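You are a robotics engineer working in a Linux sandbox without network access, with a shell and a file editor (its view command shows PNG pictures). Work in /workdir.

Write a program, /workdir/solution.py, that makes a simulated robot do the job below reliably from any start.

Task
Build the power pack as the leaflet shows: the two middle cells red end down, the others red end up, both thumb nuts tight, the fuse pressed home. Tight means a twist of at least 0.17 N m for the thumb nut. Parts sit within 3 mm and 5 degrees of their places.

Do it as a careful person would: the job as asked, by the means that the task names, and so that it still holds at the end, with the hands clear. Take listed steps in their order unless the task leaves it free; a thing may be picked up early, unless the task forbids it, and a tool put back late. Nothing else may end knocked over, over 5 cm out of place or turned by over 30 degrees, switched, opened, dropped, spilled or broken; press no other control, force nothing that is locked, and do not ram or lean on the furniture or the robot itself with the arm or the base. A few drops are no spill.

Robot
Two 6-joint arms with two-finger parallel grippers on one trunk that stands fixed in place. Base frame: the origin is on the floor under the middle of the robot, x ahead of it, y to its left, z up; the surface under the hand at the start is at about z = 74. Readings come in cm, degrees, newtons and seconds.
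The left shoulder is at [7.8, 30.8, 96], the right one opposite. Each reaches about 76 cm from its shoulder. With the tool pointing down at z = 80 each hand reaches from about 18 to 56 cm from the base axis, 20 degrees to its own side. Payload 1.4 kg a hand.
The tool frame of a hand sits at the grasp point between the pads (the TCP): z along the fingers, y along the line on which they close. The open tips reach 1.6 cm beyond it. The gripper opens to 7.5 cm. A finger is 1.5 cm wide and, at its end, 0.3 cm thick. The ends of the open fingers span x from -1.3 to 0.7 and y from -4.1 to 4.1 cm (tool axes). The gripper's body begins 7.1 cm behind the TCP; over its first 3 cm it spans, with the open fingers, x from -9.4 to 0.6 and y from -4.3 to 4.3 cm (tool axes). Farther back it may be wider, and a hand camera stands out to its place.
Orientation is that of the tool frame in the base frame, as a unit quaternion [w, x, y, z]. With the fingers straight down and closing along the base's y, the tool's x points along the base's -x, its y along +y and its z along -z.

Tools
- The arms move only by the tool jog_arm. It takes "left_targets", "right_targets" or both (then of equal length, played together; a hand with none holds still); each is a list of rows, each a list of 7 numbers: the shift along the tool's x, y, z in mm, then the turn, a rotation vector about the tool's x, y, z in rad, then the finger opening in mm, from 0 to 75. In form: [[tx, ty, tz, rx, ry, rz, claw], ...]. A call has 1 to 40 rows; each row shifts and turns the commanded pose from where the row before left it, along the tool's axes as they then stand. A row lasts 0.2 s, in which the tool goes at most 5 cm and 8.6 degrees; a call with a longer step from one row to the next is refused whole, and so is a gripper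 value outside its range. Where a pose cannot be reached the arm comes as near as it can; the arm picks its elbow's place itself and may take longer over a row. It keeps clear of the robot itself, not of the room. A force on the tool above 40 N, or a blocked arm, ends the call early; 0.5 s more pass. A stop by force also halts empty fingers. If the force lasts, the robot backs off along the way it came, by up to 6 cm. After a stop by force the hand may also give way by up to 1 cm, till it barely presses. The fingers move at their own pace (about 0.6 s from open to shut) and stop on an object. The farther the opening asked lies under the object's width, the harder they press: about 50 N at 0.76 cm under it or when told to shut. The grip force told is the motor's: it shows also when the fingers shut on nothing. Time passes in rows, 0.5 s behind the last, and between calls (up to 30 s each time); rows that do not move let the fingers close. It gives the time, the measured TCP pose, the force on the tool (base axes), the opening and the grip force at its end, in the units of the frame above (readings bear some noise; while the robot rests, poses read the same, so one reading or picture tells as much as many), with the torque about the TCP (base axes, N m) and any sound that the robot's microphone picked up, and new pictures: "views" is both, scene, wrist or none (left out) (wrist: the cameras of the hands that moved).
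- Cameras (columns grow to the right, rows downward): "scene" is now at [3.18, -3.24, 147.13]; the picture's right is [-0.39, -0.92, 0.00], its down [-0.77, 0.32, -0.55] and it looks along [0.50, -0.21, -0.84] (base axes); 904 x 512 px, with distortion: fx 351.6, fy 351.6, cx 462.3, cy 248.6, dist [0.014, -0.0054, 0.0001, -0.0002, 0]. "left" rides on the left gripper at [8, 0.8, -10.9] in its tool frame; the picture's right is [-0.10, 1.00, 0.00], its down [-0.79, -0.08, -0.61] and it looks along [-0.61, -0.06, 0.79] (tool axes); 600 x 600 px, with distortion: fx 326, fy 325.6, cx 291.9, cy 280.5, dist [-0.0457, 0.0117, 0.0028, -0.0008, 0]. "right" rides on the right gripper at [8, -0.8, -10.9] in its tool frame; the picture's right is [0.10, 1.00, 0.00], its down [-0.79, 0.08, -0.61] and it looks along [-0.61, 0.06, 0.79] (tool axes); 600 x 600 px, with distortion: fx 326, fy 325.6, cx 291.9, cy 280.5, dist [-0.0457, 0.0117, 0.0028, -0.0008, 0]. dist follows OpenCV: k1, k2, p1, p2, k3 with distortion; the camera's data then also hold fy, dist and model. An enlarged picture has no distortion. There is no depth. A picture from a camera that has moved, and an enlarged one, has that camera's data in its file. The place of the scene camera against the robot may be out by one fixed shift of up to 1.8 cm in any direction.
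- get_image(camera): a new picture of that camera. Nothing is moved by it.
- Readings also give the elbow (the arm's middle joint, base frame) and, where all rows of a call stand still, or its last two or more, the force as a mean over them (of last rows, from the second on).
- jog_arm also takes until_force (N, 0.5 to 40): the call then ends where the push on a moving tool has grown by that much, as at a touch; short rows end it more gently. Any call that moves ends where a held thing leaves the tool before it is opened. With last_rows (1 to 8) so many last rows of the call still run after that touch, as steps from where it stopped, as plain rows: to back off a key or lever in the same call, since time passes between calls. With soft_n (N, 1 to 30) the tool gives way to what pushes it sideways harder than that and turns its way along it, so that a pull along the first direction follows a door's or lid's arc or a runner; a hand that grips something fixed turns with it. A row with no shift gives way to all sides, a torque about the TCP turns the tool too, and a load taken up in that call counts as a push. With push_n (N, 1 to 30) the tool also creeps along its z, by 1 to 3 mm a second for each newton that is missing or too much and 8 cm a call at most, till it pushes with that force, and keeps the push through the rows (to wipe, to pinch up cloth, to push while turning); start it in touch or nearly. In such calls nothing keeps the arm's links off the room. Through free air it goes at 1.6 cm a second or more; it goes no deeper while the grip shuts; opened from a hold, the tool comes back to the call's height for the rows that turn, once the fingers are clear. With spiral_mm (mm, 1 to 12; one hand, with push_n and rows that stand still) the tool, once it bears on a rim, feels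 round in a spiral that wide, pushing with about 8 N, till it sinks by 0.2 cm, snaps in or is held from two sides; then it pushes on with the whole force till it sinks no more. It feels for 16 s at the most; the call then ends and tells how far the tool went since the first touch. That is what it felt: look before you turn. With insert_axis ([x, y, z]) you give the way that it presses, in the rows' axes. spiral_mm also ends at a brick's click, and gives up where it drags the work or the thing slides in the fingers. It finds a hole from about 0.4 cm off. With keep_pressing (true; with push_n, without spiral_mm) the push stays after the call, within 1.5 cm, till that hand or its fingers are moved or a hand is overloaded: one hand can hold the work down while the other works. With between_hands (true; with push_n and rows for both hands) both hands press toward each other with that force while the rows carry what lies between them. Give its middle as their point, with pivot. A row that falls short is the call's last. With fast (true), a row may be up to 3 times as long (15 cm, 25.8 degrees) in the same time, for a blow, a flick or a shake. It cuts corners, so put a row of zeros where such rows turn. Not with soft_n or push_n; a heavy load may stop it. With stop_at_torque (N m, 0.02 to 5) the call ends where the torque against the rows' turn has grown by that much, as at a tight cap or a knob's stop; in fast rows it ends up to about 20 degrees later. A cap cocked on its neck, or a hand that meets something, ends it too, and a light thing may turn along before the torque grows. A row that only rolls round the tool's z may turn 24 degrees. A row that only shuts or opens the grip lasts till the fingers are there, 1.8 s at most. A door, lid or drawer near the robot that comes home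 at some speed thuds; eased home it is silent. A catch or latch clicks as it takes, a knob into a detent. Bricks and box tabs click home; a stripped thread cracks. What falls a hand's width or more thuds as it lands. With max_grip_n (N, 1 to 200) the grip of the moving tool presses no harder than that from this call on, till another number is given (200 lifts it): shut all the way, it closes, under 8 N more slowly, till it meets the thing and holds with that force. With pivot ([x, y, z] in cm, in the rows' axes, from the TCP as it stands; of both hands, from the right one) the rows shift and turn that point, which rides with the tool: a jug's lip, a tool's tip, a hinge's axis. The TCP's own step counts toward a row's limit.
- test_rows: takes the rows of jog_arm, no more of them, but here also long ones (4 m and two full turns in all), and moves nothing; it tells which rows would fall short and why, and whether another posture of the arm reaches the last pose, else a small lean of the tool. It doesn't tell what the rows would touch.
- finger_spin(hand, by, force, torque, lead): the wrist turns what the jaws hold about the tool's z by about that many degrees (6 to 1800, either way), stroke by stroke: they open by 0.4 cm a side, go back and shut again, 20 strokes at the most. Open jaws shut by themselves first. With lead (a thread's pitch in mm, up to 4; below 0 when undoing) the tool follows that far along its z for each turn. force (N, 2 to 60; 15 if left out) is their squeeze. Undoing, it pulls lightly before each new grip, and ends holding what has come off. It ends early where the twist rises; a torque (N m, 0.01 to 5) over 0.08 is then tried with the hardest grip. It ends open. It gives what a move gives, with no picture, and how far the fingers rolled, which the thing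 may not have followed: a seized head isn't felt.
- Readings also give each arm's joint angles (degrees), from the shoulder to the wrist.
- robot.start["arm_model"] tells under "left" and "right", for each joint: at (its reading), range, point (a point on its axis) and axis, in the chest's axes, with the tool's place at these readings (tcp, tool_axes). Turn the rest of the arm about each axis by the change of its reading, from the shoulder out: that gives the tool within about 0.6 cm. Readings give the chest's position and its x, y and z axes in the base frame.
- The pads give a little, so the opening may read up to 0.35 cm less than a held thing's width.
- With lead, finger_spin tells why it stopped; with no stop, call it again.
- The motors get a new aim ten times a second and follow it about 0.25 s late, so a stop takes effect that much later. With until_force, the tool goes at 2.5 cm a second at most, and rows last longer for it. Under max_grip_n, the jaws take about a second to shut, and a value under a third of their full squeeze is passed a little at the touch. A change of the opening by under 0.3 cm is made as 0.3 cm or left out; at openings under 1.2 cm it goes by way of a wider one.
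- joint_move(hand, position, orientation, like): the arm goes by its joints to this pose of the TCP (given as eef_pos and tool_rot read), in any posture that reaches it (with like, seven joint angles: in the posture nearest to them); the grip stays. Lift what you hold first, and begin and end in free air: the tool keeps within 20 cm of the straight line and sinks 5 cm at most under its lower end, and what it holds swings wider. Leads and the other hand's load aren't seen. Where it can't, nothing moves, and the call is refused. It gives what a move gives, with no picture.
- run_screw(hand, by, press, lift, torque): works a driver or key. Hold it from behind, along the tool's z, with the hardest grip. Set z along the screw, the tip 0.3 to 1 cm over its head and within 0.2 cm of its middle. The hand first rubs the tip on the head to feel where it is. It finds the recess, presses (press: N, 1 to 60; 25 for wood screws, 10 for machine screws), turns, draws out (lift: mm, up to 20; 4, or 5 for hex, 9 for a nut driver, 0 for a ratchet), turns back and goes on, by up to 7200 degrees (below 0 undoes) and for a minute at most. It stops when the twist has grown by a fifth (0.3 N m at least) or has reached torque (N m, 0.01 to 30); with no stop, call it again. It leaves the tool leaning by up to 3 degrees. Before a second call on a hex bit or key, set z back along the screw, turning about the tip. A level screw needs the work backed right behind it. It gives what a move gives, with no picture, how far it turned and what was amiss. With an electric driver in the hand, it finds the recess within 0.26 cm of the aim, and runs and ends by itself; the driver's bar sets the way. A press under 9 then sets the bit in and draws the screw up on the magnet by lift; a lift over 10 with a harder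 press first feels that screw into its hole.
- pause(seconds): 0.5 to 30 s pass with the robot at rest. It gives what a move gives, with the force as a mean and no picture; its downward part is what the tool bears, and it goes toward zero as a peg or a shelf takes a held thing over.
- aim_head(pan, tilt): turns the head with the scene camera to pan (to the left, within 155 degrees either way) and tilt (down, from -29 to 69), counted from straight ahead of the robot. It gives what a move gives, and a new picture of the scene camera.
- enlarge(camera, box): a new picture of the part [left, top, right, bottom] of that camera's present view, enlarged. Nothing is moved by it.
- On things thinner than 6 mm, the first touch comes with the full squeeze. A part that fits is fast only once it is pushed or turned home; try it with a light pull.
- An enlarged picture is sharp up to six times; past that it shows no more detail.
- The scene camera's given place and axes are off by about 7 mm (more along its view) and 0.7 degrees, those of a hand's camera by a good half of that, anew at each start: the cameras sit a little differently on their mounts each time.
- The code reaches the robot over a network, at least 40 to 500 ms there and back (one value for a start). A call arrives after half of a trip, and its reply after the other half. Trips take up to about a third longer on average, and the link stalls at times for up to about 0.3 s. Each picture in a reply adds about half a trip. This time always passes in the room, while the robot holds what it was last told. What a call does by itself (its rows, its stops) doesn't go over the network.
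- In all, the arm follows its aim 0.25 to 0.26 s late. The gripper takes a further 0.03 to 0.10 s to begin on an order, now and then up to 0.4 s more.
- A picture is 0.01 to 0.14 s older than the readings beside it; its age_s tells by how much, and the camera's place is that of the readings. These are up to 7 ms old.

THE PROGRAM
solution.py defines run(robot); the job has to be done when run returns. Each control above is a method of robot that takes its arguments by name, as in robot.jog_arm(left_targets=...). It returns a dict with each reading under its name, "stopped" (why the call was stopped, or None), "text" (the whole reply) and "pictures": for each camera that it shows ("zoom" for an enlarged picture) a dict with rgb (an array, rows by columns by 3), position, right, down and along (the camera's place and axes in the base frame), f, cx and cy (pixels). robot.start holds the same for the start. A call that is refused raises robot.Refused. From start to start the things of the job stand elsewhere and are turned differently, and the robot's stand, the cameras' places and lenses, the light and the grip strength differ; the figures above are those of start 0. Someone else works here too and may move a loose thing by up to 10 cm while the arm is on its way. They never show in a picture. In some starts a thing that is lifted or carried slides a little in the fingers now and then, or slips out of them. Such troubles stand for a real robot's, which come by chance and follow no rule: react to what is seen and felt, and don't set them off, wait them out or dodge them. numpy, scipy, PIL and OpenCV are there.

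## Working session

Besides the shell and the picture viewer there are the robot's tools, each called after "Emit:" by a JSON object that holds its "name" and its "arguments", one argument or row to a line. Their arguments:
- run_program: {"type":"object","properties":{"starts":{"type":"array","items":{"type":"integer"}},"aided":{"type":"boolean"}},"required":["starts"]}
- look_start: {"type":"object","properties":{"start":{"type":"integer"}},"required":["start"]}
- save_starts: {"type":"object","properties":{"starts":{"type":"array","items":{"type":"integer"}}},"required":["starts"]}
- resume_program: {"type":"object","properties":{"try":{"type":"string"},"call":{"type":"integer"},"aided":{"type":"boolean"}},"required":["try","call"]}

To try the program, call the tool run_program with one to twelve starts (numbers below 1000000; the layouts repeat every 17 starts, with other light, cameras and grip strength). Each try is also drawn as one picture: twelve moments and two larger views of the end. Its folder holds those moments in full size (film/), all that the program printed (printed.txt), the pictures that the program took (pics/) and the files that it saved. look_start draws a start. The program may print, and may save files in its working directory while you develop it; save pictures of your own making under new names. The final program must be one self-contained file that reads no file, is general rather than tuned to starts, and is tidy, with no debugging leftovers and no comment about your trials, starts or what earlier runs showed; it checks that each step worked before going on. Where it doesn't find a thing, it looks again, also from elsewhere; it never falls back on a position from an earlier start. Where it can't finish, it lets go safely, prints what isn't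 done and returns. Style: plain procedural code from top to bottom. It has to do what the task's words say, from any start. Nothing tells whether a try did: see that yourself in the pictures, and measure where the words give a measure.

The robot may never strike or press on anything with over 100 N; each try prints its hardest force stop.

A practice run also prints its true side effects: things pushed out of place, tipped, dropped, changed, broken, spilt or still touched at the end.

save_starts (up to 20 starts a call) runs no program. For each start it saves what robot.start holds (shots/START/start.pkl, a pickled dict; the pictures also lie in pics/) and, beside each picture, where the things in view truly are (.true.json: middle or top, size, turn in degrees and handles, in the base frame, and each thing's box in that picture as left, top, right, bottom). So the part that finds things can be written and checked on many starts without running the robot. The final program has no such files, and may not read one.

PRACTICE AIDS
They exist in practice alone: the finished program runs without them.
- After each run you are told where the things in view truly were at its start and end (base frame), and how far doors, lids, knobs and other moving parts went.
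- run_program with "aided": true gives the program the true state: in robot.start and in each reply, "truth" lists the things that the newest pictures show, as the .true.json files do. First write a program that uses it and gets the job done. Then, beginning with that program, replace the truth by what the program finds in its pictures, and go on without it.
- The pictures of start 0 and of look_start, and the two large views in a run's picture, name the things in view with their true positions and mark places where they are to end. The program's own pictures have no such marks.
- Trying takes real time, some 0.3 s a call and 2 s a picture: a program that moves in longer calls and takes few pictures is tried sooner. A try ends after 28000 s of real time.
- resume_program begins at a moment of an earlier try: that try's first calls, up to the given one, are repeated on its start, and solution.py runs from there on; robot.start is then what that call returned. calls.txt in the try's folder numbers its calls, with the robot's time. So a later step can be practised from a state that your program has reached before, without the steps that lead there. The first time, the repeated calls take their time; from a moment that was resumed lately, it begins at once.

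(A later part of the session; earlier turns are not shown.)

```bash
cd /workdir/dev; cat src/e_arm.py src/h_plan.py
```

```text
# ----------------------------------------------------------------------------- driving the arms
# The joints lag behind their aim by a band of friction. Every move leads each joint by that band,
# and ends by taking the lead away, so that the arm does not creep on.

BAND = np.array([0.35, 0.72, 0.72, 0.62, 0.68, 0.62])
LAG = np.array([0.05, 0.1, 0.08, 0.17, 0.17, 0.17])
STIFFNESS = np.array([1.4, 1.4, 1.4, 0.175, 0.175, 0.12])
ROW_TIME = 0.2


class Trouble(Exception):
    """A step did not go as planned."""


def need(fact, trouble):
    if not fact:
        raise Trouble(trouble)


def make_arm(robot, hand):
    """An arm's state: its true joint angles q, its aim in the readings' terms, how far it sags, and what it holds."""
    read, lens = inverse(hand, read_pose(robot.start, hand)), robot.start["pictures"][hand]
    mount = inv(read_pose(robot.start, hand)) @ camera_frame(lens)
    return dict(robot=robot, hand=hand, q=read, aim=read, offset=OFFSET[hand], band=BAND.copy(), sag=np.zeros(6),
                lens=lens, mount=mount, given_mount=mount, claw=7.5, claw_told=7.5, width=robot.start[hand + "_grip_width"], held=None)


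def tool(arm):
    return forward(arm["hand"], arm["q"])


def take_reply(arm, reply):
    read = inverse(arm["hand"], read_pose(reply, arm["hand"]))
    if read is None:
        read = np.array(reply[arm["hand"] + "_joint angles"])[[0, 1, 3, 4, 5, 6]] - (0, 0, 0, 0, 90, 0)
        read[[0, 4, 5]] *= -SIDE[arm["hand"]]
    arm.update(q=read + arm["offset"], width=reply[arm["hand"] + "_grip_width"], reply=reply)


def send(arm, aims, **options):
    """Sends a series of joint aims as rows, after one for the fingers if they are to move. Gives why the arm stopped early, or None."""
    hand, rows, ends, last = arm["hand"], [], [], arm["aim"]
    stride = 3 if options.get("fast") else 1
    for aim in [last] * (arm["claw"] != arm["claw_told"]) + list(aims):
        d = difference(forward(hand, last), forward(hand, aim))
        n = int(max(np.linalg.norm(d[:3]) / 4.8, np.degrees(np.linalg.norm(d[3:])) / 8.3) / stride) + 1
        for k in range(n):
            d = difference(*(forward(hand, last + (aim - last) * j / n) for j in (k, k + 1)))
            rows.append([*(10 * d[:3]).tolist(), *d[3:].tolist(), 10 * float(arm["claw"])])
        ends += between(last, aim, n)
        last = aim
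    for first in range(0, len(rows), 40):
        arm.update(aim=ends[first:first + 40][-1], claw_told=arm["claw"])
        reply = arm["robot"].jog_arm(**{hand + "_targets": rows[first:first + 40]}, views="none", **options)
        take_reply(arm, reply)
        stopped = reply["stopped"] or ("it fell short" if "out of reach" in reply["text"] else None)
        if stopped:
            take_reply(arm, arm["robot"].pause(seconds=0.8))
            arm["aim"] = arm["q"] - arm["offset"] - arm["sag"]
            return stopped
    return None


def drive(arm, path, wait=2, free=True, press=0.0, **options):
    """Follows joint angles, one set to a row, bearing straight down with press newtons.

    In free air, the miss at the end is learnt from."""
    path = np.r_[[arm["q"]], path]
    load = -press * np.degrees(jacobian(arm["hand"], path[-1])[2]) / 100 / STIFFNESS
    speed = np.gradient(np.r_[path, path[-1:]], axis=0)[:-1] / ROW_TIME
    speed[[0, -1]] = 0
    way, run, aims = np.zeros(6), np.zeros(6), []
    for k, q in enumerate(path):
        step = path[min(k + 1, len(path) - 1)] - path[max(k - 1, 0)]
        turned = (abs(step) > 0.04) & (np.sign(step) != way)
        way = np.where(turned, np.sign(step), way)
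        run = np.where(turned, 0, run) + abs(q - path[max(k - 1, 0)])
        band = arm["band"] + (0, 0.95 * max(np.sin(np.radians(q[1])), 0), 0, 0, 0, 0)
        aims.append(q + way * band + LAG * speed[k])
    stopped = send(arm, np.array(aims + aims[-1:] * wait + [path[-1]]) + load - arm["offset"] - arm["sag"], **options)
    if free and not stopped:
        lost = arm["q"] - path[-1]
        arm["aim"] = arm["aim"] + np.where(abs(lost) > 4, lost, 0)
        miss = np.where(run > 0.7, arm["q"] - path[-1], 0).clip(-0.8, 0.8)
        arm["sag"] = np.clip(arm["sag"] + 0.6 * miss, -3, 3)
        arm["band"] = np.clip(arm["band"] - 0.1 * way * miss, 0.6 * BAND, 1.6 * BAND)
    return stopped


def between(a, b, n=None):
    """Joint angles on the way from a to b, without a."""
    n = n or int(abs(b - a).max() / 3) + 1
    return [a + (b - a) * k / n for k in range(1, n + 1)]


def straight(hand, A, B):
    """Joint angles along a straight line between two tool poses, or None where it leaves the arm's reach."""
    d = difference(A, B)
    n = int(max(np.linalg.norm(d[:3]), np.degrees(np.linalg.norm(d[3:])) / 3)) + 1
    path = [inverse(hand, nudge(A, d * k / n)) for k in range(1, n + 1)]
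    return None if any(q is None for q in path) else path


def paced(arm, path, speed):
    """One set of joint angles to a row along a path, easing in and out of speed (cm/s)."""
    path = np.r_[[arm["q"]], path]
    poses = [forward(arm["hand"], q) for q in path]
    steps = np.array([difference(A, B) for A, B in zip(poses, poses[1:])])
    rows = np.max([np.linalg.norm(steps[:, :3], axis=1) / (speed * ROW_TIME),
                   np.degrees(np.linalg.norm(steps[:, 3:], axis=1)) / min(7.2, 0.7 * speed),
                   abs(np.diff(path, axis=0)).max(1) / 9], axis=0)
    done = np.r_[0, np.cumsum(rows + 1e-6)]
    n = int(done[-1] + 2.6)
    pace = np.minimum(1, np.minimum(np.arange(n) + 1.2, np.arange(n)[::-1] + 0.7) / 2.2)
    return np.array([np.interp(np.cumsum(pace) / pace.sum() * done[-1], done, joint) for joint in path.T]).T


def set_fingers(arm, opening):
    arm["claw"] = float(np.clip(opening, 0, 7.5))
    send(arm, [arm["aim"]])


def steering(arm, goal):
    """The changes of the turret, shoulder, wrist and roll that take the held part to the place and heading of goal.

    Also gives the part's shift for a degree of each joint."""
    T, J, used = tool(arm) @ arm["hold"], jacobian(arm["hand"], arm["q"]), [0, 1, 3, 5]
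    shift = J[:3] + np.cross(np.radians(J[3:].T), T[:3, 3] - tool(arm)[:3, 3]).T
    miss = np.r_[goal[:3, 3] - T[:3, 3], np.degrees(rotvec(goal[:3, :3] @ T[:3, :3].T))[2]]
    change = np.zeros(6)
    change[used] = np.linalg.solve(np.r_[shift, J[5:]][:, used], miss)
    return change, shift


def trim(arm, goal, span, within):
    """Sets the joints so that lowering the shoulder alone takes the held part, out to span, to the pose goal.

    Joints stick when they are moved by a little, so those that are off back away and come in afresh.
    Tells whether any had to."""
    change, shift = steering(arm, goal)
    sideways = np.linalg.norm(shift - np.outer(shift[:, 1], shift[2] / shift[2, 1]), axis=0)
    off = abs(change) * (sideways + (0, 0, 0, 0, 0, np.radians(span))) > within
    if off.any():
        there = arm["q"] + off * change
        away = there + off * (0.9, 0, 0, np.copysign(1.7, shift[2, 3]), 0, 1.4)
        drive(arm, between(arm["q"], away, 2) + [away] + between(away, there, 4))
    return off.any()


def dip(arm, goal, depth):
    """Lowers the shoulder alone, until the held part is by depth below the pose goal."""
    change, shift = steering(arm, goal)
    drive(arm, between(arm["q"], arm["q"] + (0, change[1] - depth / shift[2, 1], 0, 0, 0, 0), 4), free=False)


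def hover(arm, T, height):
    """Goes to where the shoulder alone lowers the tool by height to T. The turret has play, so it comes from one side."""
    q = inverse(arm["hand"], T)
    need(q is not None, "a place is out of the %s arm's reach" % arm["hand"])
    q[1] += height / jacobian(arm["hand"], q)[2, 1]
    away = q + (0.9, -1.2, 0, 0, 0, 0)
    drive(arm, [*paced(arm, between(arm["q"], away), 6), *between(away, q, 4)])


# ----------------------------------------------------------------------------- room for the hands

def body_of(solids):
    """Solids gathered for distance tests."""
    points, planes = [], []
    for s in solids:
        edges = s["edges"][:, :3]
        points.append(move_points(s["frame"], edges[::1 + len(edges) // 110]))
        planes.append(s["planes"] * (1, 1, 1, -1) @ inv(s["frame"]))
    sizes = np.array([len(p) for p in planes])
    return dict(points=np.concatenate(points), planes=np.concatenate(planes), starts=np.cumsum(sizes) - sizes)


def outside(body, points):
    """How far the nearest of the points lies outside a body; a little less than that by its corners."""
    if not len(points):
        return np.inf
    heights = body["planes"][:, :3] @ points.T + body["planes"][:, 3:]
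    return float(np.maximum.reduceat(heights, body["starts"]).min())


@functools.lru_cache(200)
def hand_solids(opening):
    return fingers(opening) + PALM + WRIST


@functools.lru_cache(200)
def hand_body(opening):
    return body_of(hand_solids(opening))


def moved(body, T):
    points = move_points(T, body["points"])
    return dict(body, points=points, planes=body["planes"] @ inv(T), low=points.min(0), high=points.max(0))


def gap(body, obstacles, enough=3.0):
    """The room between a body and other bodies, counted no further than enough."""
    for other in obstacles:
        if enough > 0 and (other["low"] < body["high"] + enough).all() and (other["high"] > body["low"] - enough).all():
            for a, b in ((body, other), (other, body)):
                near = ((b["points"] > a["low"] - enough) & (b["points"] < a["high"] + enough)).all(1)
                enough = min(enough, outside(a, b["points"][near]))
    return enough


# ----------------------------------------------------------------------------- grips

def grips(R, floor, width, leans, flips=(0,), final=False):
    """Ways to hold a part. R has z toward the hand and y along the closing; the fingertips end at the point floor.

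    Each grip gives the tool's pose in the part's frame."""
    ways = []
    for flip, lean in itertools.product(flips, leans):
        hand = pointing(flip, lean)
        lowest = min((hand @ (x, 0, TIP))[2] for x in FINGER[0][1:3])
        tool_pose = pose(R, floor) @ pose(hand, (-(hand @ (0, 0, TIP - 0.3))[0], 0, -lowest))
        ways.append(dict(tool=tool_pose, up=R[:, 2], width=width, lean=lean, final=final and -15 < lean < 35,
                         cost=(abs(lean - 4) / 25) ** 2, doubt=0.0))
    return ways


LEANS = (0, 10, 20, 30, 40, -10, -20, -30)
UPRIGHT, ACROSS = np.eye(3), rz(90)
GRIPS = {
    "base": [dict(g, up=-g["tool"][:3, 2]) for x, y in POSTS
             for g in grips(UPRIGHT, (x, y, 3.3), 1.12, (10, 20, 30, 40), range(30, 390, 60))],
    "cell": grips(UPRIGHT, (0, 0, 4.7), 1.84, LEANS, final=True) + grips(rx(180), (0, 0, 1.8), 1.84, LEANS, final=True)
            + [g for z in (1.4, 5.1) for g in grips(ry(90), (-0.8, 0, z), 1.84, (0, 20, 40, -20), (0, 180))],
    "frame": grips(UPRIGHT, (0, 0, 0), 5.94, LEANS, final=True),
    "wide cap": grips(UPRIGHT, (0, 0, 0.15), 5.9, LEANS, final=True) + grips(ACROSS, (0, 0, 0.15), 5.2, LEANS),
    "narrow cap": grips(UPRIGHT, (0, 0, 0.15), 5.9, LEANS, final=True) + grips(ACROSS, (0, 0, 0.15), 2.5, LEANS),
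    "board": grips(UPRIGHT, (0, 0, 1.85), 1.17, LEANS, (0, 180), True)
             + grips(ACROSS, (0, 0, 1.8), 3.38, LEANS, (0, 180), True),
    "nut": grips(UPRIGHT, (0, 0, 0.25), 2.38, LEANS, final=True),
    "fuse": grips(rx(-90) @ ACROSS, (0, -0.45, 2.0), 2.88, LEANS, (0, 180))
            + grips(UPRIGHT, (0, 0, 2.0), 0.9, (0, 10, 20), final=True),
}
for ways in GRIPS.values():
    for number, way in enumerate(ways):
        way["name"] = number
PLAY = 1.4


def likenesses(kind, T, step=15):
    """The poses at which a part is the same as at T."""
    return [T @ pose(rz(turn)) for turn in range(0, 360, KINDS[kind]["period"] or step)]


# ----------------------------------------------------------------------------- planning

ROBOT_BODY = moved(body_of(ROBOT_PLATE), np.eye(4))


@functools.lru_cache(None)
def kind_body(kind):
    return body_of([s for s in KINDS[kind]["shape"] if np.ptp(s["corners"][:, 2]) > 0.05])


def other_arm(bench, arm):
    return bench["arms"][arm is bench["arms"][0]]


def without(things, skip):
    return [thing for thing in things if not any(thing is other for other in skip)]


def standing(bench, but=()):
    """The known things that are in no hand, but these."""
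    return without(bench["things"], list(but) + [arm["held"] for arm in bench["arms"]])


def obstacles(bench, but=()):
    return [moved(kind_body(thing["kind"]), thing["pose"]) for thing in standing(bench, but)] + [ROBOT_BODY]


def hand_at(T, opening):
    return moved(hand_body(round(min(opening, 7.5), 1)), T)


def arm_bodies(arm, T):
    """The hand at pose T and what it holds."""
    bodies = [hand_at(T, max(arm["width"], arm["claw"]))]
    return bodies + ([moved(kind_body(arm["held"]["kind"]), T @ arm["hold"])] if arm["held"] else [])


def strain(margin):
    """The cost of coming within so many degrees of a joint's limit."""
    return 4 / (min(margin, 25) + 2)


def stance(hand, kind, T, grip, around, play=PLAY, rise=3.5, near=None):
    """The best pose for a hand on a part at T with a grip, its fingers open by play; or None.

    Gives its cost, the part's pose that fits the grip, and the tool's pose."""
    options = []
    for A in likenesses(kind, T):
        up = A[:3, :3] @ grip["up"]
        if up[2] > 0.75 and room(hand, A @ grip["tool"]) > 2:
            margin = min(room(hand, pose(p=height * up) @ A @ grip["tool"]) for height in (0, rise))
            change = 0 if near is None else np.linalg.norm(difference(near, A @ grip["tool"])[3:])
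            options += [(grip["cost"] + grip["doubt"] + strain(margin) + change, A, up)] if margin > 2 and change < 0.7 else []
    best, floor = None, min(TABLE, move_points(T, kind_body(kind)["points"])[:, 2].min()) - 0.15
    for cost, A, up in sorted(options, key=lambda option: option[0]):
        if best and cost >= best["cost"]:
            break
        body = hand_at(A @ grip["tool"], grip["width"] + play)
        space = gap(body, around, 1.2) if body["low"][2] > floor else 0
        if space > 0.1 and gap(moved(body, pose(p=rise * up)), around, 1.0) > 0.1:
            cost += 0.25 / space
            if not best or cost < best["cost"]:
                best = dict(cost=cost, hand=hand, grip=grip, part=A, tool=A @ grip["tool"], up=up)
    return best


@functools.lru_cache(None)
def meetings(kind, giver, give, take):
    """The easiest poses at which a part can pass from one hand's grip to the other's. The grips are told by name."""
    give, take, taker = GRIPS[kind][give], GRIPS[kind][take], OTHER[giver]
    holding, options = hand_at(give["tool"], give["width"] + 0.8), []
    turns = [turn for turn in likenesses(kind, np.eye(4), 30)
             if all(gap(hand_at(pose(p=back * turn[:3, :3] @ take["up"]) @ turn @ take["tool"], take["width"] + PLAY),
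                        [holding], 1) > 0.45 for back in (0, 1.5, 3))]
    for x, swing, dip, roll in itertools.product((29, 35), (-30, -10, 10, 30), (-10, 5, 20, 40), range(0, 360, 30)):
        A = pose(rz(swing + 90 * SIDE[taker]) @ ry(90 + dip) @ rz(roll), (x, 0, TABLE + 16))
        margin = room(giver, A)
        for turn in turns if margin > 8 else ():
            T = A @ inv(give["tool"])
            options.append((min(margin, room(taker, T @ turn @ take["tool"])), T, turn))
    return sorted((option for option in options if option[0] > 8), key=lambda option: -option[0])[:12]


def meeting(kind, giver, give, take, around):
    """Where two hands can pass a part from the grip give to the grip take, or None."""
    for _, T, turn in meetings(kind, giver, give["name"], take["name"]):
        for lift in (-3, 0, 3, 6, 9):
            P = pose(p=lift * UP) @ T
            back = pose(p=3 * (P @ turn)[:3, :3] @ take["up"])
            poses = [(giver, P @ give["tool"])] + [(OTHER[giver], A @ P @ turn @ take["tool"]) for A in (np.eye(4), back)]
            margin = min(room(hand, A) for hand, A in poses)
            if margin > 7 and all(body["low"][2] > TABLE + 3 and gap(body, around) > 2.5
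                                  for body in (hand_at(A, 5) for _, A in poses)):
                return dict(part=P, turn=turn, take=take, cost=3 * strain(margin))
    return None


def onward(job, hand, grip):
    """How a part gets to its seat from a grip of a hand: by this hand, or passed to the other. None if neither."""
    key = (hand, grip["name"])
    if key not in job["ways"]:
        way = next((s for s in job["seatings"] if s["hand"] == hand and s["grip"] is grip), None)
        takers = [s for s in job["seatings"] if s["hand"] != hand and s["grip"]["up"] @ grip["up"] < 0.5]
        for seating in takers if not way and job["kind"] in ("cell", "fuse") else ():
            if not way or 3.3 + seating["cost"] < way["cost"]:
                place = meeting(job["kind"], hand, grip, seating["grip"], job["around"])
                if place and (not way or 3 + seating["cost"] + place["cost"] < way["cost"]):
                    way = dict(cost=3 + seating["cost"] + place["cost"], meeting=place)
        job["ways"][key] = way
    return job["ways"][key]


def make_job(bench, kind, goal, rise):
    """What is to be planned for a part that belongs at goal: all ways to hold it there, the best first."""
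    around = obstacles(bench)
    seatings = [stance(hand, kind, goal, grip, around, 0.6, rise) for hand in SIDE for grip in GRIPS[kind] if grip["final"]]
    return dict(kind=kind, around=around, ways={}, seatings=sorted(filter(None, seatings), key=lambda s: s["cost"]))


def best_pick(kind, T, around, job=None):
    """The best way to pick up a part at T, with what follows for the job counted in; or None."""
    picks = filter(None, (stance(hand, kind, T, grip, around) for hand in SIDE for grip in GRIPS[kind]))
    best = None
    for pick in sorted(picks, key=lambda p: p["cost"]):
        if best and pick["cost"] >= best["total"]:
            break
        way = job and onward(job, pick["hand"], pick["grip"])
        pick.update(total=pick["cost"] + (way["cost"] if way else 8 if job else 0), leads_on=bool(way))
        best = min(best or pick, pick, key=lambda p: p["total"])
    return best


def free_ground(bench, but=()):
    """A map of how far each place on the table is from anything else, in cm."""
    taken = 1 - bench["bare"]
    for thing in standing(bench, but):
        footprint(corners_of(shape_of(thing), thing["pose"]), taken)
    taken[:, :int((20 - MAP_CORNER[0]) * MAP_SCALE)] = 1
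    return cv2.distanceTransform(1 - (taken | bench["reserved"]), cv2.DIST_L2, 5) / MAP_SCALE


def on_map(chart, points):
    index = ((np.asarray(points)[..., :2] - MAP_CORNER) * MAP_SCALE).round().astype(int).clip(0, np.subtract(MAP_SIZE, 1))
    return chart[index[..., 1], index[..., 0]]


def resting_place(bench, arm, job=None):
    """Where to put down what a hand holds: near by, with room around it, and so that the job can go on from there."""
    part, grip, here = arm["held"], arm["grip"], tool(arm)[:3, 3]
    kind, around, free = part["kind"], obstacles(bench), free_ground(bench)
    flat = max((way["pose"] @ pose(rz(turn)) for way in KINDS[kind]["ways"] for turn in (0, 180)),
               key=lambda T: (T[:3, :3] @ grip["up"])[2].round(2))
    points = move_points(pose(flat[:3, :3]), kind_body(kind)["points"])
    points -= np.r_[(points.min(0) + points.max(0))[:2] / 2, 0]
    offset = points[0] - flat[:3, :3] @ kind_body(kind)["points"][0] + (0, 0, TABLE - points[:, 2].min())
    places = np.array(list(itertools.product(np.arange(24, 60, 1.5), np.arange(-42, 42, 1.5), [0])))
    reaches = np.array([np.hypot(places[:, 0] - 6, places[:, 1] - 30 * side) for side in (-1, 1)])
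    costs = (np.hypot(*(places - here)[:, :2].T) / 40 + np.maximum(reaches.min(0) - 40, 0) / 4
             + np.maximum(reaches.max(0) - 44, 0) / (8 if job else 60) + 4 / np.clip(on_map(free, places), 0.1, 8))
    best, tried = None, []
    for k in np.argsort(costs):
        if len(tried) == 10 or (best and best["leads_on"] and len(tried) > 1):
            break
        yaws = [yaw for yaw in range(0, 360 if KINDS[kind]["period"] or flat[2, 2] ** 2 < 0.5 else 1, 20)
                if on_map(free, points[::5] @ rz(yaw).T + places[k]).min() > 1.8]
        if not yaws or any(np.linalg.norm(places[k] - p) < 5 for p in tried):
            continue
        tried.append(places[k])
        puts = [stance(arm["hand"], kind, pose(rz(yaw), places[k]) @ pose(flat[:3, :3], offset), grip, around)
                for yaw in yaws]
        for put in sorted(filter(None, puts), key=lambda s: s["cost"])[::1 if job else 99]:
            again = best_pick(kind, put["part"], around, job)
            if again:
                put.update(total=costs[k] + put["cost"] + again["total"], leads_on=again["leads_on"] or not job)
                best = min(best or put, put, key=lambda s: s["total"])
    return best


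def raised(hand, q, height):
    """Joint angles near q with the tool at no less than this height, drawn in as far as the reach asks."""
    T = forward(hand, q)
    inward = unit(np.array([6 - T[0, 3], 30 * SIDE[hand] - T[1, 3], 0]))
    for pull in range(0, 16, 2):
        A = pose(p=max(height - T[2, 3], 0) * UP + pull * inward) @ T
        if room(hand, A) > 1:
            return inverse(hand, A)
    return q + (0, -max(height - T[2, 3], 0), 0, 0, 0, 0)


def backed(hand, q, distance):
    """Joint angles with the tool drawn back along its fingers, by this distance or as far as it reaches."""
    poses = [forward(hand, q) @ pose(p=-back * UP) for back in np.linspace(distance, 0, 4)]
    return next((inverse(hand, T) for T in poses if room(hand, T) > 1), q)


def detours(hand, start, goal):
    """The corners, in joint angles, of ways from start to goal: over the top, by the parking place, and round about."""
    for back, home in ((0, ()), (0, (park_pose(hand),)), (8, ())):
        a, b = (backed(hand, q, back) for q in (start, goal))
        for height in (0, 16, 24) if home else (0, 8, 12, 16, 20, 25, 30):
            yield start, a, raised(hand, a, TABLE + height), *home, raised(hand, b, TABLE + height), b, goal
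    for swerve in np.random.default_rng(0).normal(0, 22, (150, 6)):
        by = np.clip((a + b) / 2 + swerve, LOW + 9, HIGH - 9)
        if forward(hand, by)[2, 3] > TABLE + 16 and forward(hand, by)[0, 3] > 18:
            yield start, a, by, b, goal


def route(bench, arm, goal):
    """Joint angles along a way to the joint angles goal that keeps the hand and its load off everything."""
    hand, other = arm["hand"], other_arm(bench, arm)
    around = obstacles(bench) + arm_bodies(other, tool(other))

    def clearance(T):
        return min(min(gap(body, around), body["low"][2] - TABLE) for body in arm_bodies(arm, T))

    ends = [(T[:3, 3], clearance(T)) for T in (tool(arm), forward(hand, goal))]
    best = (-np.inf, None)
    for tried, corners in enumerate(map(np.array, detours(hand, arm["q"], goal))):
        for _ in range(2):
            cut = np.stack([0.8 * corners[:-1] + 0.2 * corners[1:], 0.2 * corners[:-1] + 0.8 * corners[1:]], 1)
            corners = np.r_[corners[:1], cut.reshape(-1, 6), corners[-1:]]
        path = [q for a, b in zip(corners, corners[1:]) if abs(a - b).max() > 1e-6 for q in between(a, b)] or [goal]
        spare = 0.0
        for q in path:
            T = forward(hand, q)
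            needed = min(2.4, *(room_there - 0.2 + 0.25 * np.linalg.norm(T[:3, 3] - place) for place, room_there in ends))
            spare = min(spare, clearance(T) - needed)
            if spare < best[0]:
                break
        best = max(best, (spare, path), key=lambda option: option[0])
        if best[0] >= (0 if tried < 16 else -0.7):
            break
    need(best[0] > -1.6, "there is no free way for the %s hand" % hand)
    return best[1]
```

```bash
cd /workdir/dev; cat src/i_hand.py src/j_build.py
```

```text
# ----------------------------------------------------------------------------- moving about

def move(arm, path, speed, **options):
    stopped = drive(arm, paced(arm, path, speed), **options)
    need(not stopped, "the %s hand was stopped: %s" % (arm["hand"], stopped))


def glide(arm, T, speed=8.0, **options):
    """Moves the tool along a straight line."""
    path = straight(arm["hand"], tool(arm), T)
    need(path, "a move leaves the %s arm's reach" % arm["hand"])
    move(arm, path, speed, **options)


def park(bench, arm):
    if abs(arm["q"] - park_pose(arm["hand"])).max() > 4:
        move(arm, route(bench, arm, park_pose(arm["hand"])), 24)


def travel(bench, arm, T, alone=True):
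    """Takes a hand to a pose through free air, by itself unless the other hand is to stay."""
    need(room(arm["hand"], T) > -1, "a place is out of the %s arm's reach" % arm["hand"])
    if alone:
        park(bench, other_arm(bench, arm))
    move(arm, route(bench, arm, inverse(arm["hand"], T)), 24)


def lifted(T, height, up=UP):
    return pose(p=height * up) @ T


# ----------------------------------------------------------------------------- close looks

def company(bench, but=()):
    """All known things but these, with the poses of the held ones brought up to date."""
    for arm in bench["arms"]:
        if arm["held"]:
            arm["held"]["pose"] = tool(arm) @ arm["hold"]
    return without(bench["things"], but)


def forget(bench, thing):
    bench["things"] = without(bench["things"], [thing])


def close_look(bench, arm, things, margin):
    """A picture of these things from a hand, in which the other hand is known to be in the way."""
    company(bench)
    picture = look(arm, np.concatenate([corners_of(shape_of(thing), thing["pose"]) for thing in things]), margin)
    other = other_arm(bench, arm)
    if np.linalg.norm(tool(other)[:3, 3] - tool(arm)[:3, 3]) < 25:
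        picture["own"] += placed(hand_outline(round(other["width"], 1)), inv(picture["frame"]) @ tool(other))
    return picture


def locate(bench, picture, thing, reach):
    """Finds a thing on the table again, within reach of where it was. Tells whether it is there."""
    kind = thing["kind"]
    turns = (0, -7, 7) if KINDS[kind]["period"] or thing["pose"][2, 2] ** 2 < 0.5 else (0,)
    T, score = track(picture, shape_of(thing), thing["pose"], turns, reach, company(bench, [thing]),
                     np.maximum(leeway(kind), (1, 1, 0.3, 1.2, 1.2, 1)), slack=0.2)
    if score > 0.55:
        thing["pose"] = T
    return score > 0.55


def see_hold(bench, arm, picture, margin=0.05):
    """Measures how a part lies between the fingers. A new pose must fit better than the last by margin.

    Tells whether the part is seen."""
    part, hand = arm["held"], tool(arm)
    shape, T, rest = shape_of(part), hand @ arm["hold"], company(bench, [part])
    others = in_sight(picture, T, 8, rest)
    best = (T, fit(picture, shape, T, hand, (1e-3,) * 6, others, (0.1,))[1] + margin)
    if best[1] < 1:
        best = max(best, fit(picture, shape, T, hand, (0.2, 0.15, 0.2, 1, 2.5, 1), others, (0.4, 0.2)), key=lambda f: f[1])
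    if best[1] < 0.75:
        slid, score = track(picture, shape, T, (0, -8, 8, -16, 16), 1.5, rest, (0.5, 0.5, 0.15, 1, 1, 6),
                            hand[:3, :3] @ rx(90), 0.15)
        best = max(best, (slid, score - 0.08), key=lambda f: f[1])
    if best[1] > 0.4:
        arm["hold"] = inv(hand) @ best[0]
    return best[1] > 0.4


def check_hold(bench, arm, picture=None, margin=0.05):
    picture = picture or close_look(bench, arm, [arm["held"]], 1.5)
    need(see_hold(bench, arm, picture, margin), "the %s is not seen between the fingers" % arm["held"]["kind"])


def mounted(bench):
    """The parts that sit on the base."""
    return [thing for thing in bench["things"] if "seat" in thing]


def set_base(bench, T):
    bench["base"]["pose"] = T
    for thing in mounted(bench):
        thing["pose"] = T @ thing["seat"]


def pack(bench):
    return [bench["base"]] + mounted(bench)


def pack_shape(bench):
    return BASE + [s for thing in mounted(bench) for s in placed(shape_of(thing), thing["seat"])]


def see_pack(bench, picture, reach=0.0):
    """Measures the pose of the base with all that sits on it: afresh within reach, or else with care from the last."""
    T, shape, rest = bench["base"]["pose"], pack_shape(bench), company(bench, pack(bench))
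    found, score = fit(picture, shape, T, T @ pose(p=5 * UP), (0.2, 0.2, 0.15, 0.5, 0.5, 0.8) if not reach
                       else (0.6, 0.6, 0.4, 1.5, 1.5, 3), in_sight(picture, T, 11, rest), (max(reach / 4, 0.3), 0.2))
    if score < 0.7 and reach:
        found, score = max((found, score), track(picture, shape, T, (0, -6, 6), reach, rest, (1, 1, 0.4, 1.5, 1.5, 5)),
                           key=lambda f: f[1])
    need(score >= 0.5 or not reach, "the base is not where it was")
    if score >= 0.5:
        set_base(bench, found)


# ----------------------------------------------------------------------------- picking up and putting down

def grasp(arm, part, grip, T, up, rise):
    """Comes onto a part along up, to tool pose T, and shuts the fingers on it."""
    for height in (rise, 2.0):
        above = lifted(T, height, up)
        if np.linalg.norm(np.cross(tool(arm)[:3, 3] - above[:3, 3], up)) > 0.25 or height < rise:
            glide(arm, above)
        glide(arm, T, 6, free=False)
        miss = difference(tool(arm), T)
        if (abs(miss[:3]) < (0.25, 0.35, 0.25)).all():
            break
    need(abs(miss[:3]).max() < 0.5, "the fingers do not get round the %s" % part["kind"])
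    set_fingers(arm, 0)
    if not -0.45 < arm["width"] - grip["width"] < 0.25:
        set_fingers(arm, grip["width"] + PLAY)
        glide(arm, lifted(tool(arm), rise, up))
        raise Trouble("the fingers did not shut on the %s" % part["kind"])
    offset = difference(tool(arm), T) * (1, 0, 1, 0, 1, 0)
    arm.update(held=part, grip=grip, hold=nudge(np.eye(4), offset) @ inv(grip["tool"]))


def release(arm, up, rise, play=PLAY):
    """Opens the fingers and draws them off along up."""
    arm["held"] = None
    set_fingers(arm, arm["grip"]["width"] + play)
    glide(arm, lifted(tool(arm), rise, up), 7)


def pick_up(bench, part, plan):
    """Picks up a part from the table as planned, after a close look at it and at what is next to it."""
    arm, grip, kind = bench["arms"][plan["hand"] == "left"], plan["grip"], part["kind"]
    arm["claw"] = min(grip["width"] + PLAY, 7.5)
    bench["tried"].append(grip)
    travel(bench, arm, lifted(plan["tool"], 3.5, plan["up"]))
    near = [thing for thing in standing(bench, [part] + pack(bench)) if thing["kind"] != "leaflet"
            and gap(hand_at(plan["tool"], arm["claw"]), [moved(kind_body(thing["kind"]), thing["pose"])]) < 1.5]
    picture = close_look(bench, arm, [part], 3.5)
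    if not locate(bench, picture, part, 2.0):
        forget(bench, part)
        raise Trouble("the %s is not where it was" % kind)
    for thing in near:
        locate(bench, picture, thing, 1.2)
    fresh = stance(arm["hand"], kind, part["pose"], grip, obstacles(bench, [part]), near=plan["tool"])
    need(fresh, "there is no room for the fingers round the %s" % kind)
    grasp(arm, part, grip, fresh["tool"], fresh["up"], 3.5)
    glide(arm, lifted(tool(arm), 4.5 if part["pose"][2, 3] > TABLE + 4 else 3.0), 7)
    check_hold(bench, arm, margin=-0.05)
    return arm


def put_down(bench, arm, job=None):
    """Sets what a hand holds on a free spot of the table."""
    part, put = arm["held"], resting_place(bench, arm, job)
    need(put, "there is no place to put the %s down" % part["kind"])
    travel(bench, arm, lifted(put["part"], 2.0) @ inv(arm["hold"]))
    see_hold(bench, arm, close_look(bench, arm, [part], 1.5))
    glide(arm, lifted(put["part"], -0.25) @ inv(arm["hold"]), 4, free=False)
    part["pose"] = pose(put["part"][:3, :3], (tool(arm) @ arm["hold"])[:3, 3])
    release(arm, UP, 3.5)


def hand_over(bench, giver, place):
    """Passes a part to the other hand, which takes it from another side."""
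    taker, part, take = other_arm(bench, giver), giver["held"], place["take"]
    bench["tried"].append(take)
    travel(bench, giver, place["part"] @ inv(giver["hold"]))
    check_hold(bench, giver)
    taker["claw"] = take["width"] + PLAY
    T = tool(giver) @ giver["hold"] @ place["turn"]
    travel(bench, taker, T @ lifted(take["tool"], 3.5, take["up"]), alone=False)
    picture = close_look(bench, taker, [part], 2.5)
    T, score = track(picture, shape_of(part), T, (0,), 1.5, [], (0.6, 0.6, 0.3, 0.5, 0.5, 0.5), picture["frame"][:3, :3], 0.15)
    need(score > 0.5, "the %s hand does not see the %s that it is to take" % (taker["hand"], part["kind"]))
    grasp(taker, part, take, T @ take["tool"], T[:3, :3] @ take["up"], 3.5)
    release(giver, (tool(giver) @ giver["hold"])[:3, :3] @ giver["grip"]["up"], 4.0)
    park(bench, giver)
    return taker


# ----------------------------------------------------------------------------- the leaflet's steps
# For each part: its seat on the base, how far above that it first touches, how high it is brought in,
# and for a close fit, how far from its middle that fit lies. A nut's seat is where its thread begins to bite.

def make_step(name, kind, at, entry, rise, span=None, R=None):
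    return dict(name=name, kind=kind, seat=pose(R, at), entry=entry, rise=rise, span=span)


STEPS = [make_step("middle cell %d" % (k + 1), "cell", (*at, 7.75), 1.35, 7.5, R=rx(180)) for k, at in enumerate(SOCKETS[:2])]
STEPS += [make_step("outer cell %d" % (k + 1), "cell", (*at, 1.25), 1.35, 7.5) for k, at in enumerate(SOCKETS[2:])]
STEPS += [make_step("spacer frame", "frame", (0, 0, 6.22), 3.65, 5.2, POST),
          make_step("wide cap", "wide cap", (-COLUMN / 2, 0, 7.1), 0.65, 3.8, 3),
          make_step("narrow cap", "narrow cap", (COLUMN, 0, 7.1), 0.65, 3.8, 3),
          make_step("board", "board", (0, 0, 7.05), 2.85, 4.4, POST)]
STEPS += [make_step("thumb nut %d" % (k + 1), "nut", (*at, 9.25), 0.62, 2.9, 0.1) for k, at in enumerate(POSTS)]
STEPS += [make_step("fuse", "fuse", (0, 0, 8.85), 1.07, 3.4, 1.3)]
SHIFTS = [(0, 0)] * 2 + [r * rz(turn)[:2, 0] for r in (0.08, 0.15) for turn in (0, 180, 90, 270, 45, 225)]


def loose(bench, kind):
    return [thing for thing in standing(bench) if thing["kind"] == kind and "seat" not in thing]


def holder(bench):
    """The arm that holds something, or None."""
    return next((arm for arm in bench["arms"] if arm["held"]), None)


def fetch(bench, step):
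    """Gets a part for a step into a grip from which it can be seated. Gives the arm and its seating."""
    kind, arm = step["kind"], holder(bench)
    if arm and arm["held"]["kind"] != kind:
        arm = put_down(bench, arm)
    if not arm and not loose(bench, kind):
        hunt(bench, [kind])
    job = make_job(bench, kind, bench["base"]["pose"] @ step["seat"], step["rise"])
    need(job["seatings"], "no hand can reach the place of the %s" % step["name"])
    for _ in range(8):
        way = arm and onward(job, arm["hand"], arm["grip"])
        if way and "meeting" in way:
            arm = hand_over(bench, arm, way["meeting"])
        elif way:
            return arm, way
        elif arm:
            arm = put_down(bench, arm, job)
        else:
            picks = [(best_pick(kind, part["pose"], obstacles(bench, [part]), job), part) for part in loose(bench, kind)]
            picks = [(plan, part) for plan, part in picks if plan]
            need(picks, "no %s can be picked up" % kind)
            plan, part = min(picks, key=lambda pick: pick[0]["total"])
            arm = pick_up(bench, part, plan)
    raise Trouble("the %s does not get into a grip that fits its place" % kind)


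def height_over(bench, arm, seat):
    return (inv(bench["base"]["pose"]) @ tool(arm) @ arm["hold"])[2, 3] - seat[2, 3]


def over(bench, arm, seat, height, shift=(0, 0)):
    """The tool's pose that has the held part at this height over its seat."""
    return bench["base"]["pose"] @ pose(p=(*shift, height)) @ seat @ inv(arm["hold"])


def sight(bench, arm, reach=0.0):
    """Measures the held part and the pack in one picture."""
    picture = close_look(bench, arm, [arm["held"], bench["base"]], 0.5 + reach)
    check_hold(bench, arm, picture)
    see_pack(bench, picture, reach)


def bring(bench, arm, step, seating):
    """Brings the held part over its seat, looking past it at the pack on the way. Gives the seat that suits the grip."""
    seat = min(likenesses(step["kind"], step["seat"], 5),
               key=lambda A: np.linalg.norm(difference(bench["base"]["pose"] @ A, seating["part"])[3:]))
    aside = 8 if step["kind"] in ("frame", "wide cap", "board") else 0
    views = [over(bench, arm, seat, step["rise"]) @ pose(p=(0, y, 0)) for y in (-aside, aside)]
    travel(bench, arm, max(views, key=lambda T: room(arm["hand"], T) - 0.01 * T[0, 3]))
    sight(bench, arm, 2.0)
    need(gap(hand_at(over(bench, arm, seat, 0), arm["width"] + 0.4), obstacles(bench)) > -0.1,
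         "the %s has slid too far in the fingers" % step["kind"])
    glide(arm, over(bench, arm, seat, step["rise"]))
    return seat


def enter(bench, arm, step, seat, shift):
    """Lines the held part up just over where it first touches, and lowers it a little. Tells whether it went in."""
    entry = step["entry"]
    if step["span"]:
        hover(arm, over(bench, arm, seat, entry, shift), 0.6)
        for tries in range(7):
            sight(bench, arm)
            goal = over(bench, arm, seat, entry, shift) @ arm["hold"]
            if not trim(arm, goal, step["span"], 0.055 + 0.008 * tries):
                break
        dip(arm, goal, 0.8)
    else:
        glide(arm, over(bench, arm, seat, entry + 0.5, shift))
        sight(bench, arm)
        glide(arm, over(bench, arm, seat, entry - 0.7, shift), 3, free=False)
    return height_over(bench, arm, seat) < entry - 0.27


def sink(bench, arm, seat):
    """Lowers a part that has gone in, stage by stage. Tells whether it got down to its seat."""
    start = height_over(bench, arm, seat)
    for height in np.linspace(start, -0.25, max(int(start / 1.1), 0) + 2)[1:]:
        glide(arm, over(bench, arm, seat, height), 3, free=False)
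        if height_over(bench, arm, seat) > height + 0.55:
            return False
    return True


def push_home(bench, arm, seat):
    """Pushes the fuse in, ever harder once its blades have found the slot. Tells whether they have."""
    goal = inverse(arm["hand"], lifted(tool(arm), -height_over(bench, arm, seat)))
    for force in (2, 10, 18, 27):
        drive(arm, between(arm["q"], goal, 4), free=False, press=force)
        if height_over(bench, arm, seat) > 0.85:
            break
    drive(arm, [arm["q"]], free=False)
    return height_over(bench, arm, seat) < 0.85


def tamp(bench, arm, part, T, force):
    """Presses with the shut fingertips on the middle of a part that sits too high, at T."""
    corners = corners_of(shape_of(part), T)
    tips = pose(tool(arm)[:3, :3], np.r_[T[:2, 3], corners[:, 2].max()]) @ pose(p=(-0.1, 0, -TIP))
    set_fingers(arm, 0)
    glide(arm, lifted(tips, 1.2))
    for share in (0, 0.35, 0.7, 1):
        drive(arm, between(arm["q"], inverse(arm["hand"], lifted(tips, -0.4)), 4), free=False, press=share * force)
    drive(arm, [arm["q"]], free=False)
    glide(arm, lifted(tips, 3.0))
    set_fingers(arm, arm["grip"]["width"] + PLAY)


def seat_error(bench, arm, part):
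    """How far a part on the pack lies from its seat: along the base's axes in cm, and its tilt in degrees."""
    picture = close_look(bench, arm, [bench["base"], part], 1.0)
    see_pack(bench, picture, 1.0)
    T, score = track(picture, shape_of(part), part["pose"], (0,), 0.8, company(bench, [part]), (0.5, 0.5, 0.5, 3, 3, 5), slack=0.15)
    if score < 0.4:
        forget(bench, part)
        raise Trouble("the %s is not seen in its place" % part["kind"])
    tilt = np.degrees(np.linalg.norm(np.cross(T[:3, 2], part["pose"][:3, 2])))
    return (inv(bench["base"]["pose"]) @ T)[:3, 3] - part["seat"][:3, 3], tilt, T


def seat_part(bench, step):
    """Fetches a step's part, puts it in its place, lets go and looks whether it sits there."""
    arm, seating = fetch(bench, step)
    part, seat = arm["held"], bring(bench, arm, step, seating)
    for shift in SHIFTS:
        entered = enter(bench, arm, step, seat, shift)
        if push_home(bench, arm, seat) if step["kind"] == "fuse" else entered and sink(bench, arm, seat):
            break
        glide(arm, lifted(tool(arm), max(step["entry"] + 0.6 - height_over(bench, arm, seat), 0.8)), 4)
    else:
        raise Trouble("the %s does not go into its place" % step["name"])
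    part["seat"] = seat
    set_base(bench, bench["base"]["pose"])
    release(arm, UP, 4.0, 1.0)
    shift, tilt, T = seat_error(bench, arm, part)
    if shift[2] > 0.3 and np.hypot(*shift[:2]) < 0.35 and step["kind"] != "nut":
        tamp(bench, arm, part, T, 27 if step["kind"] == "fuse" else 5)
        shift, tilt, T = seat_error(bench, arm, part)
    if np.hypot(*shift[:2]) > 0.35 or shift[2] > 0.4 or tilt > 6:
        del part["seat"]
        part["pose"] = T
        raise Trouble("the %s does not sit right" % step["name"])
```

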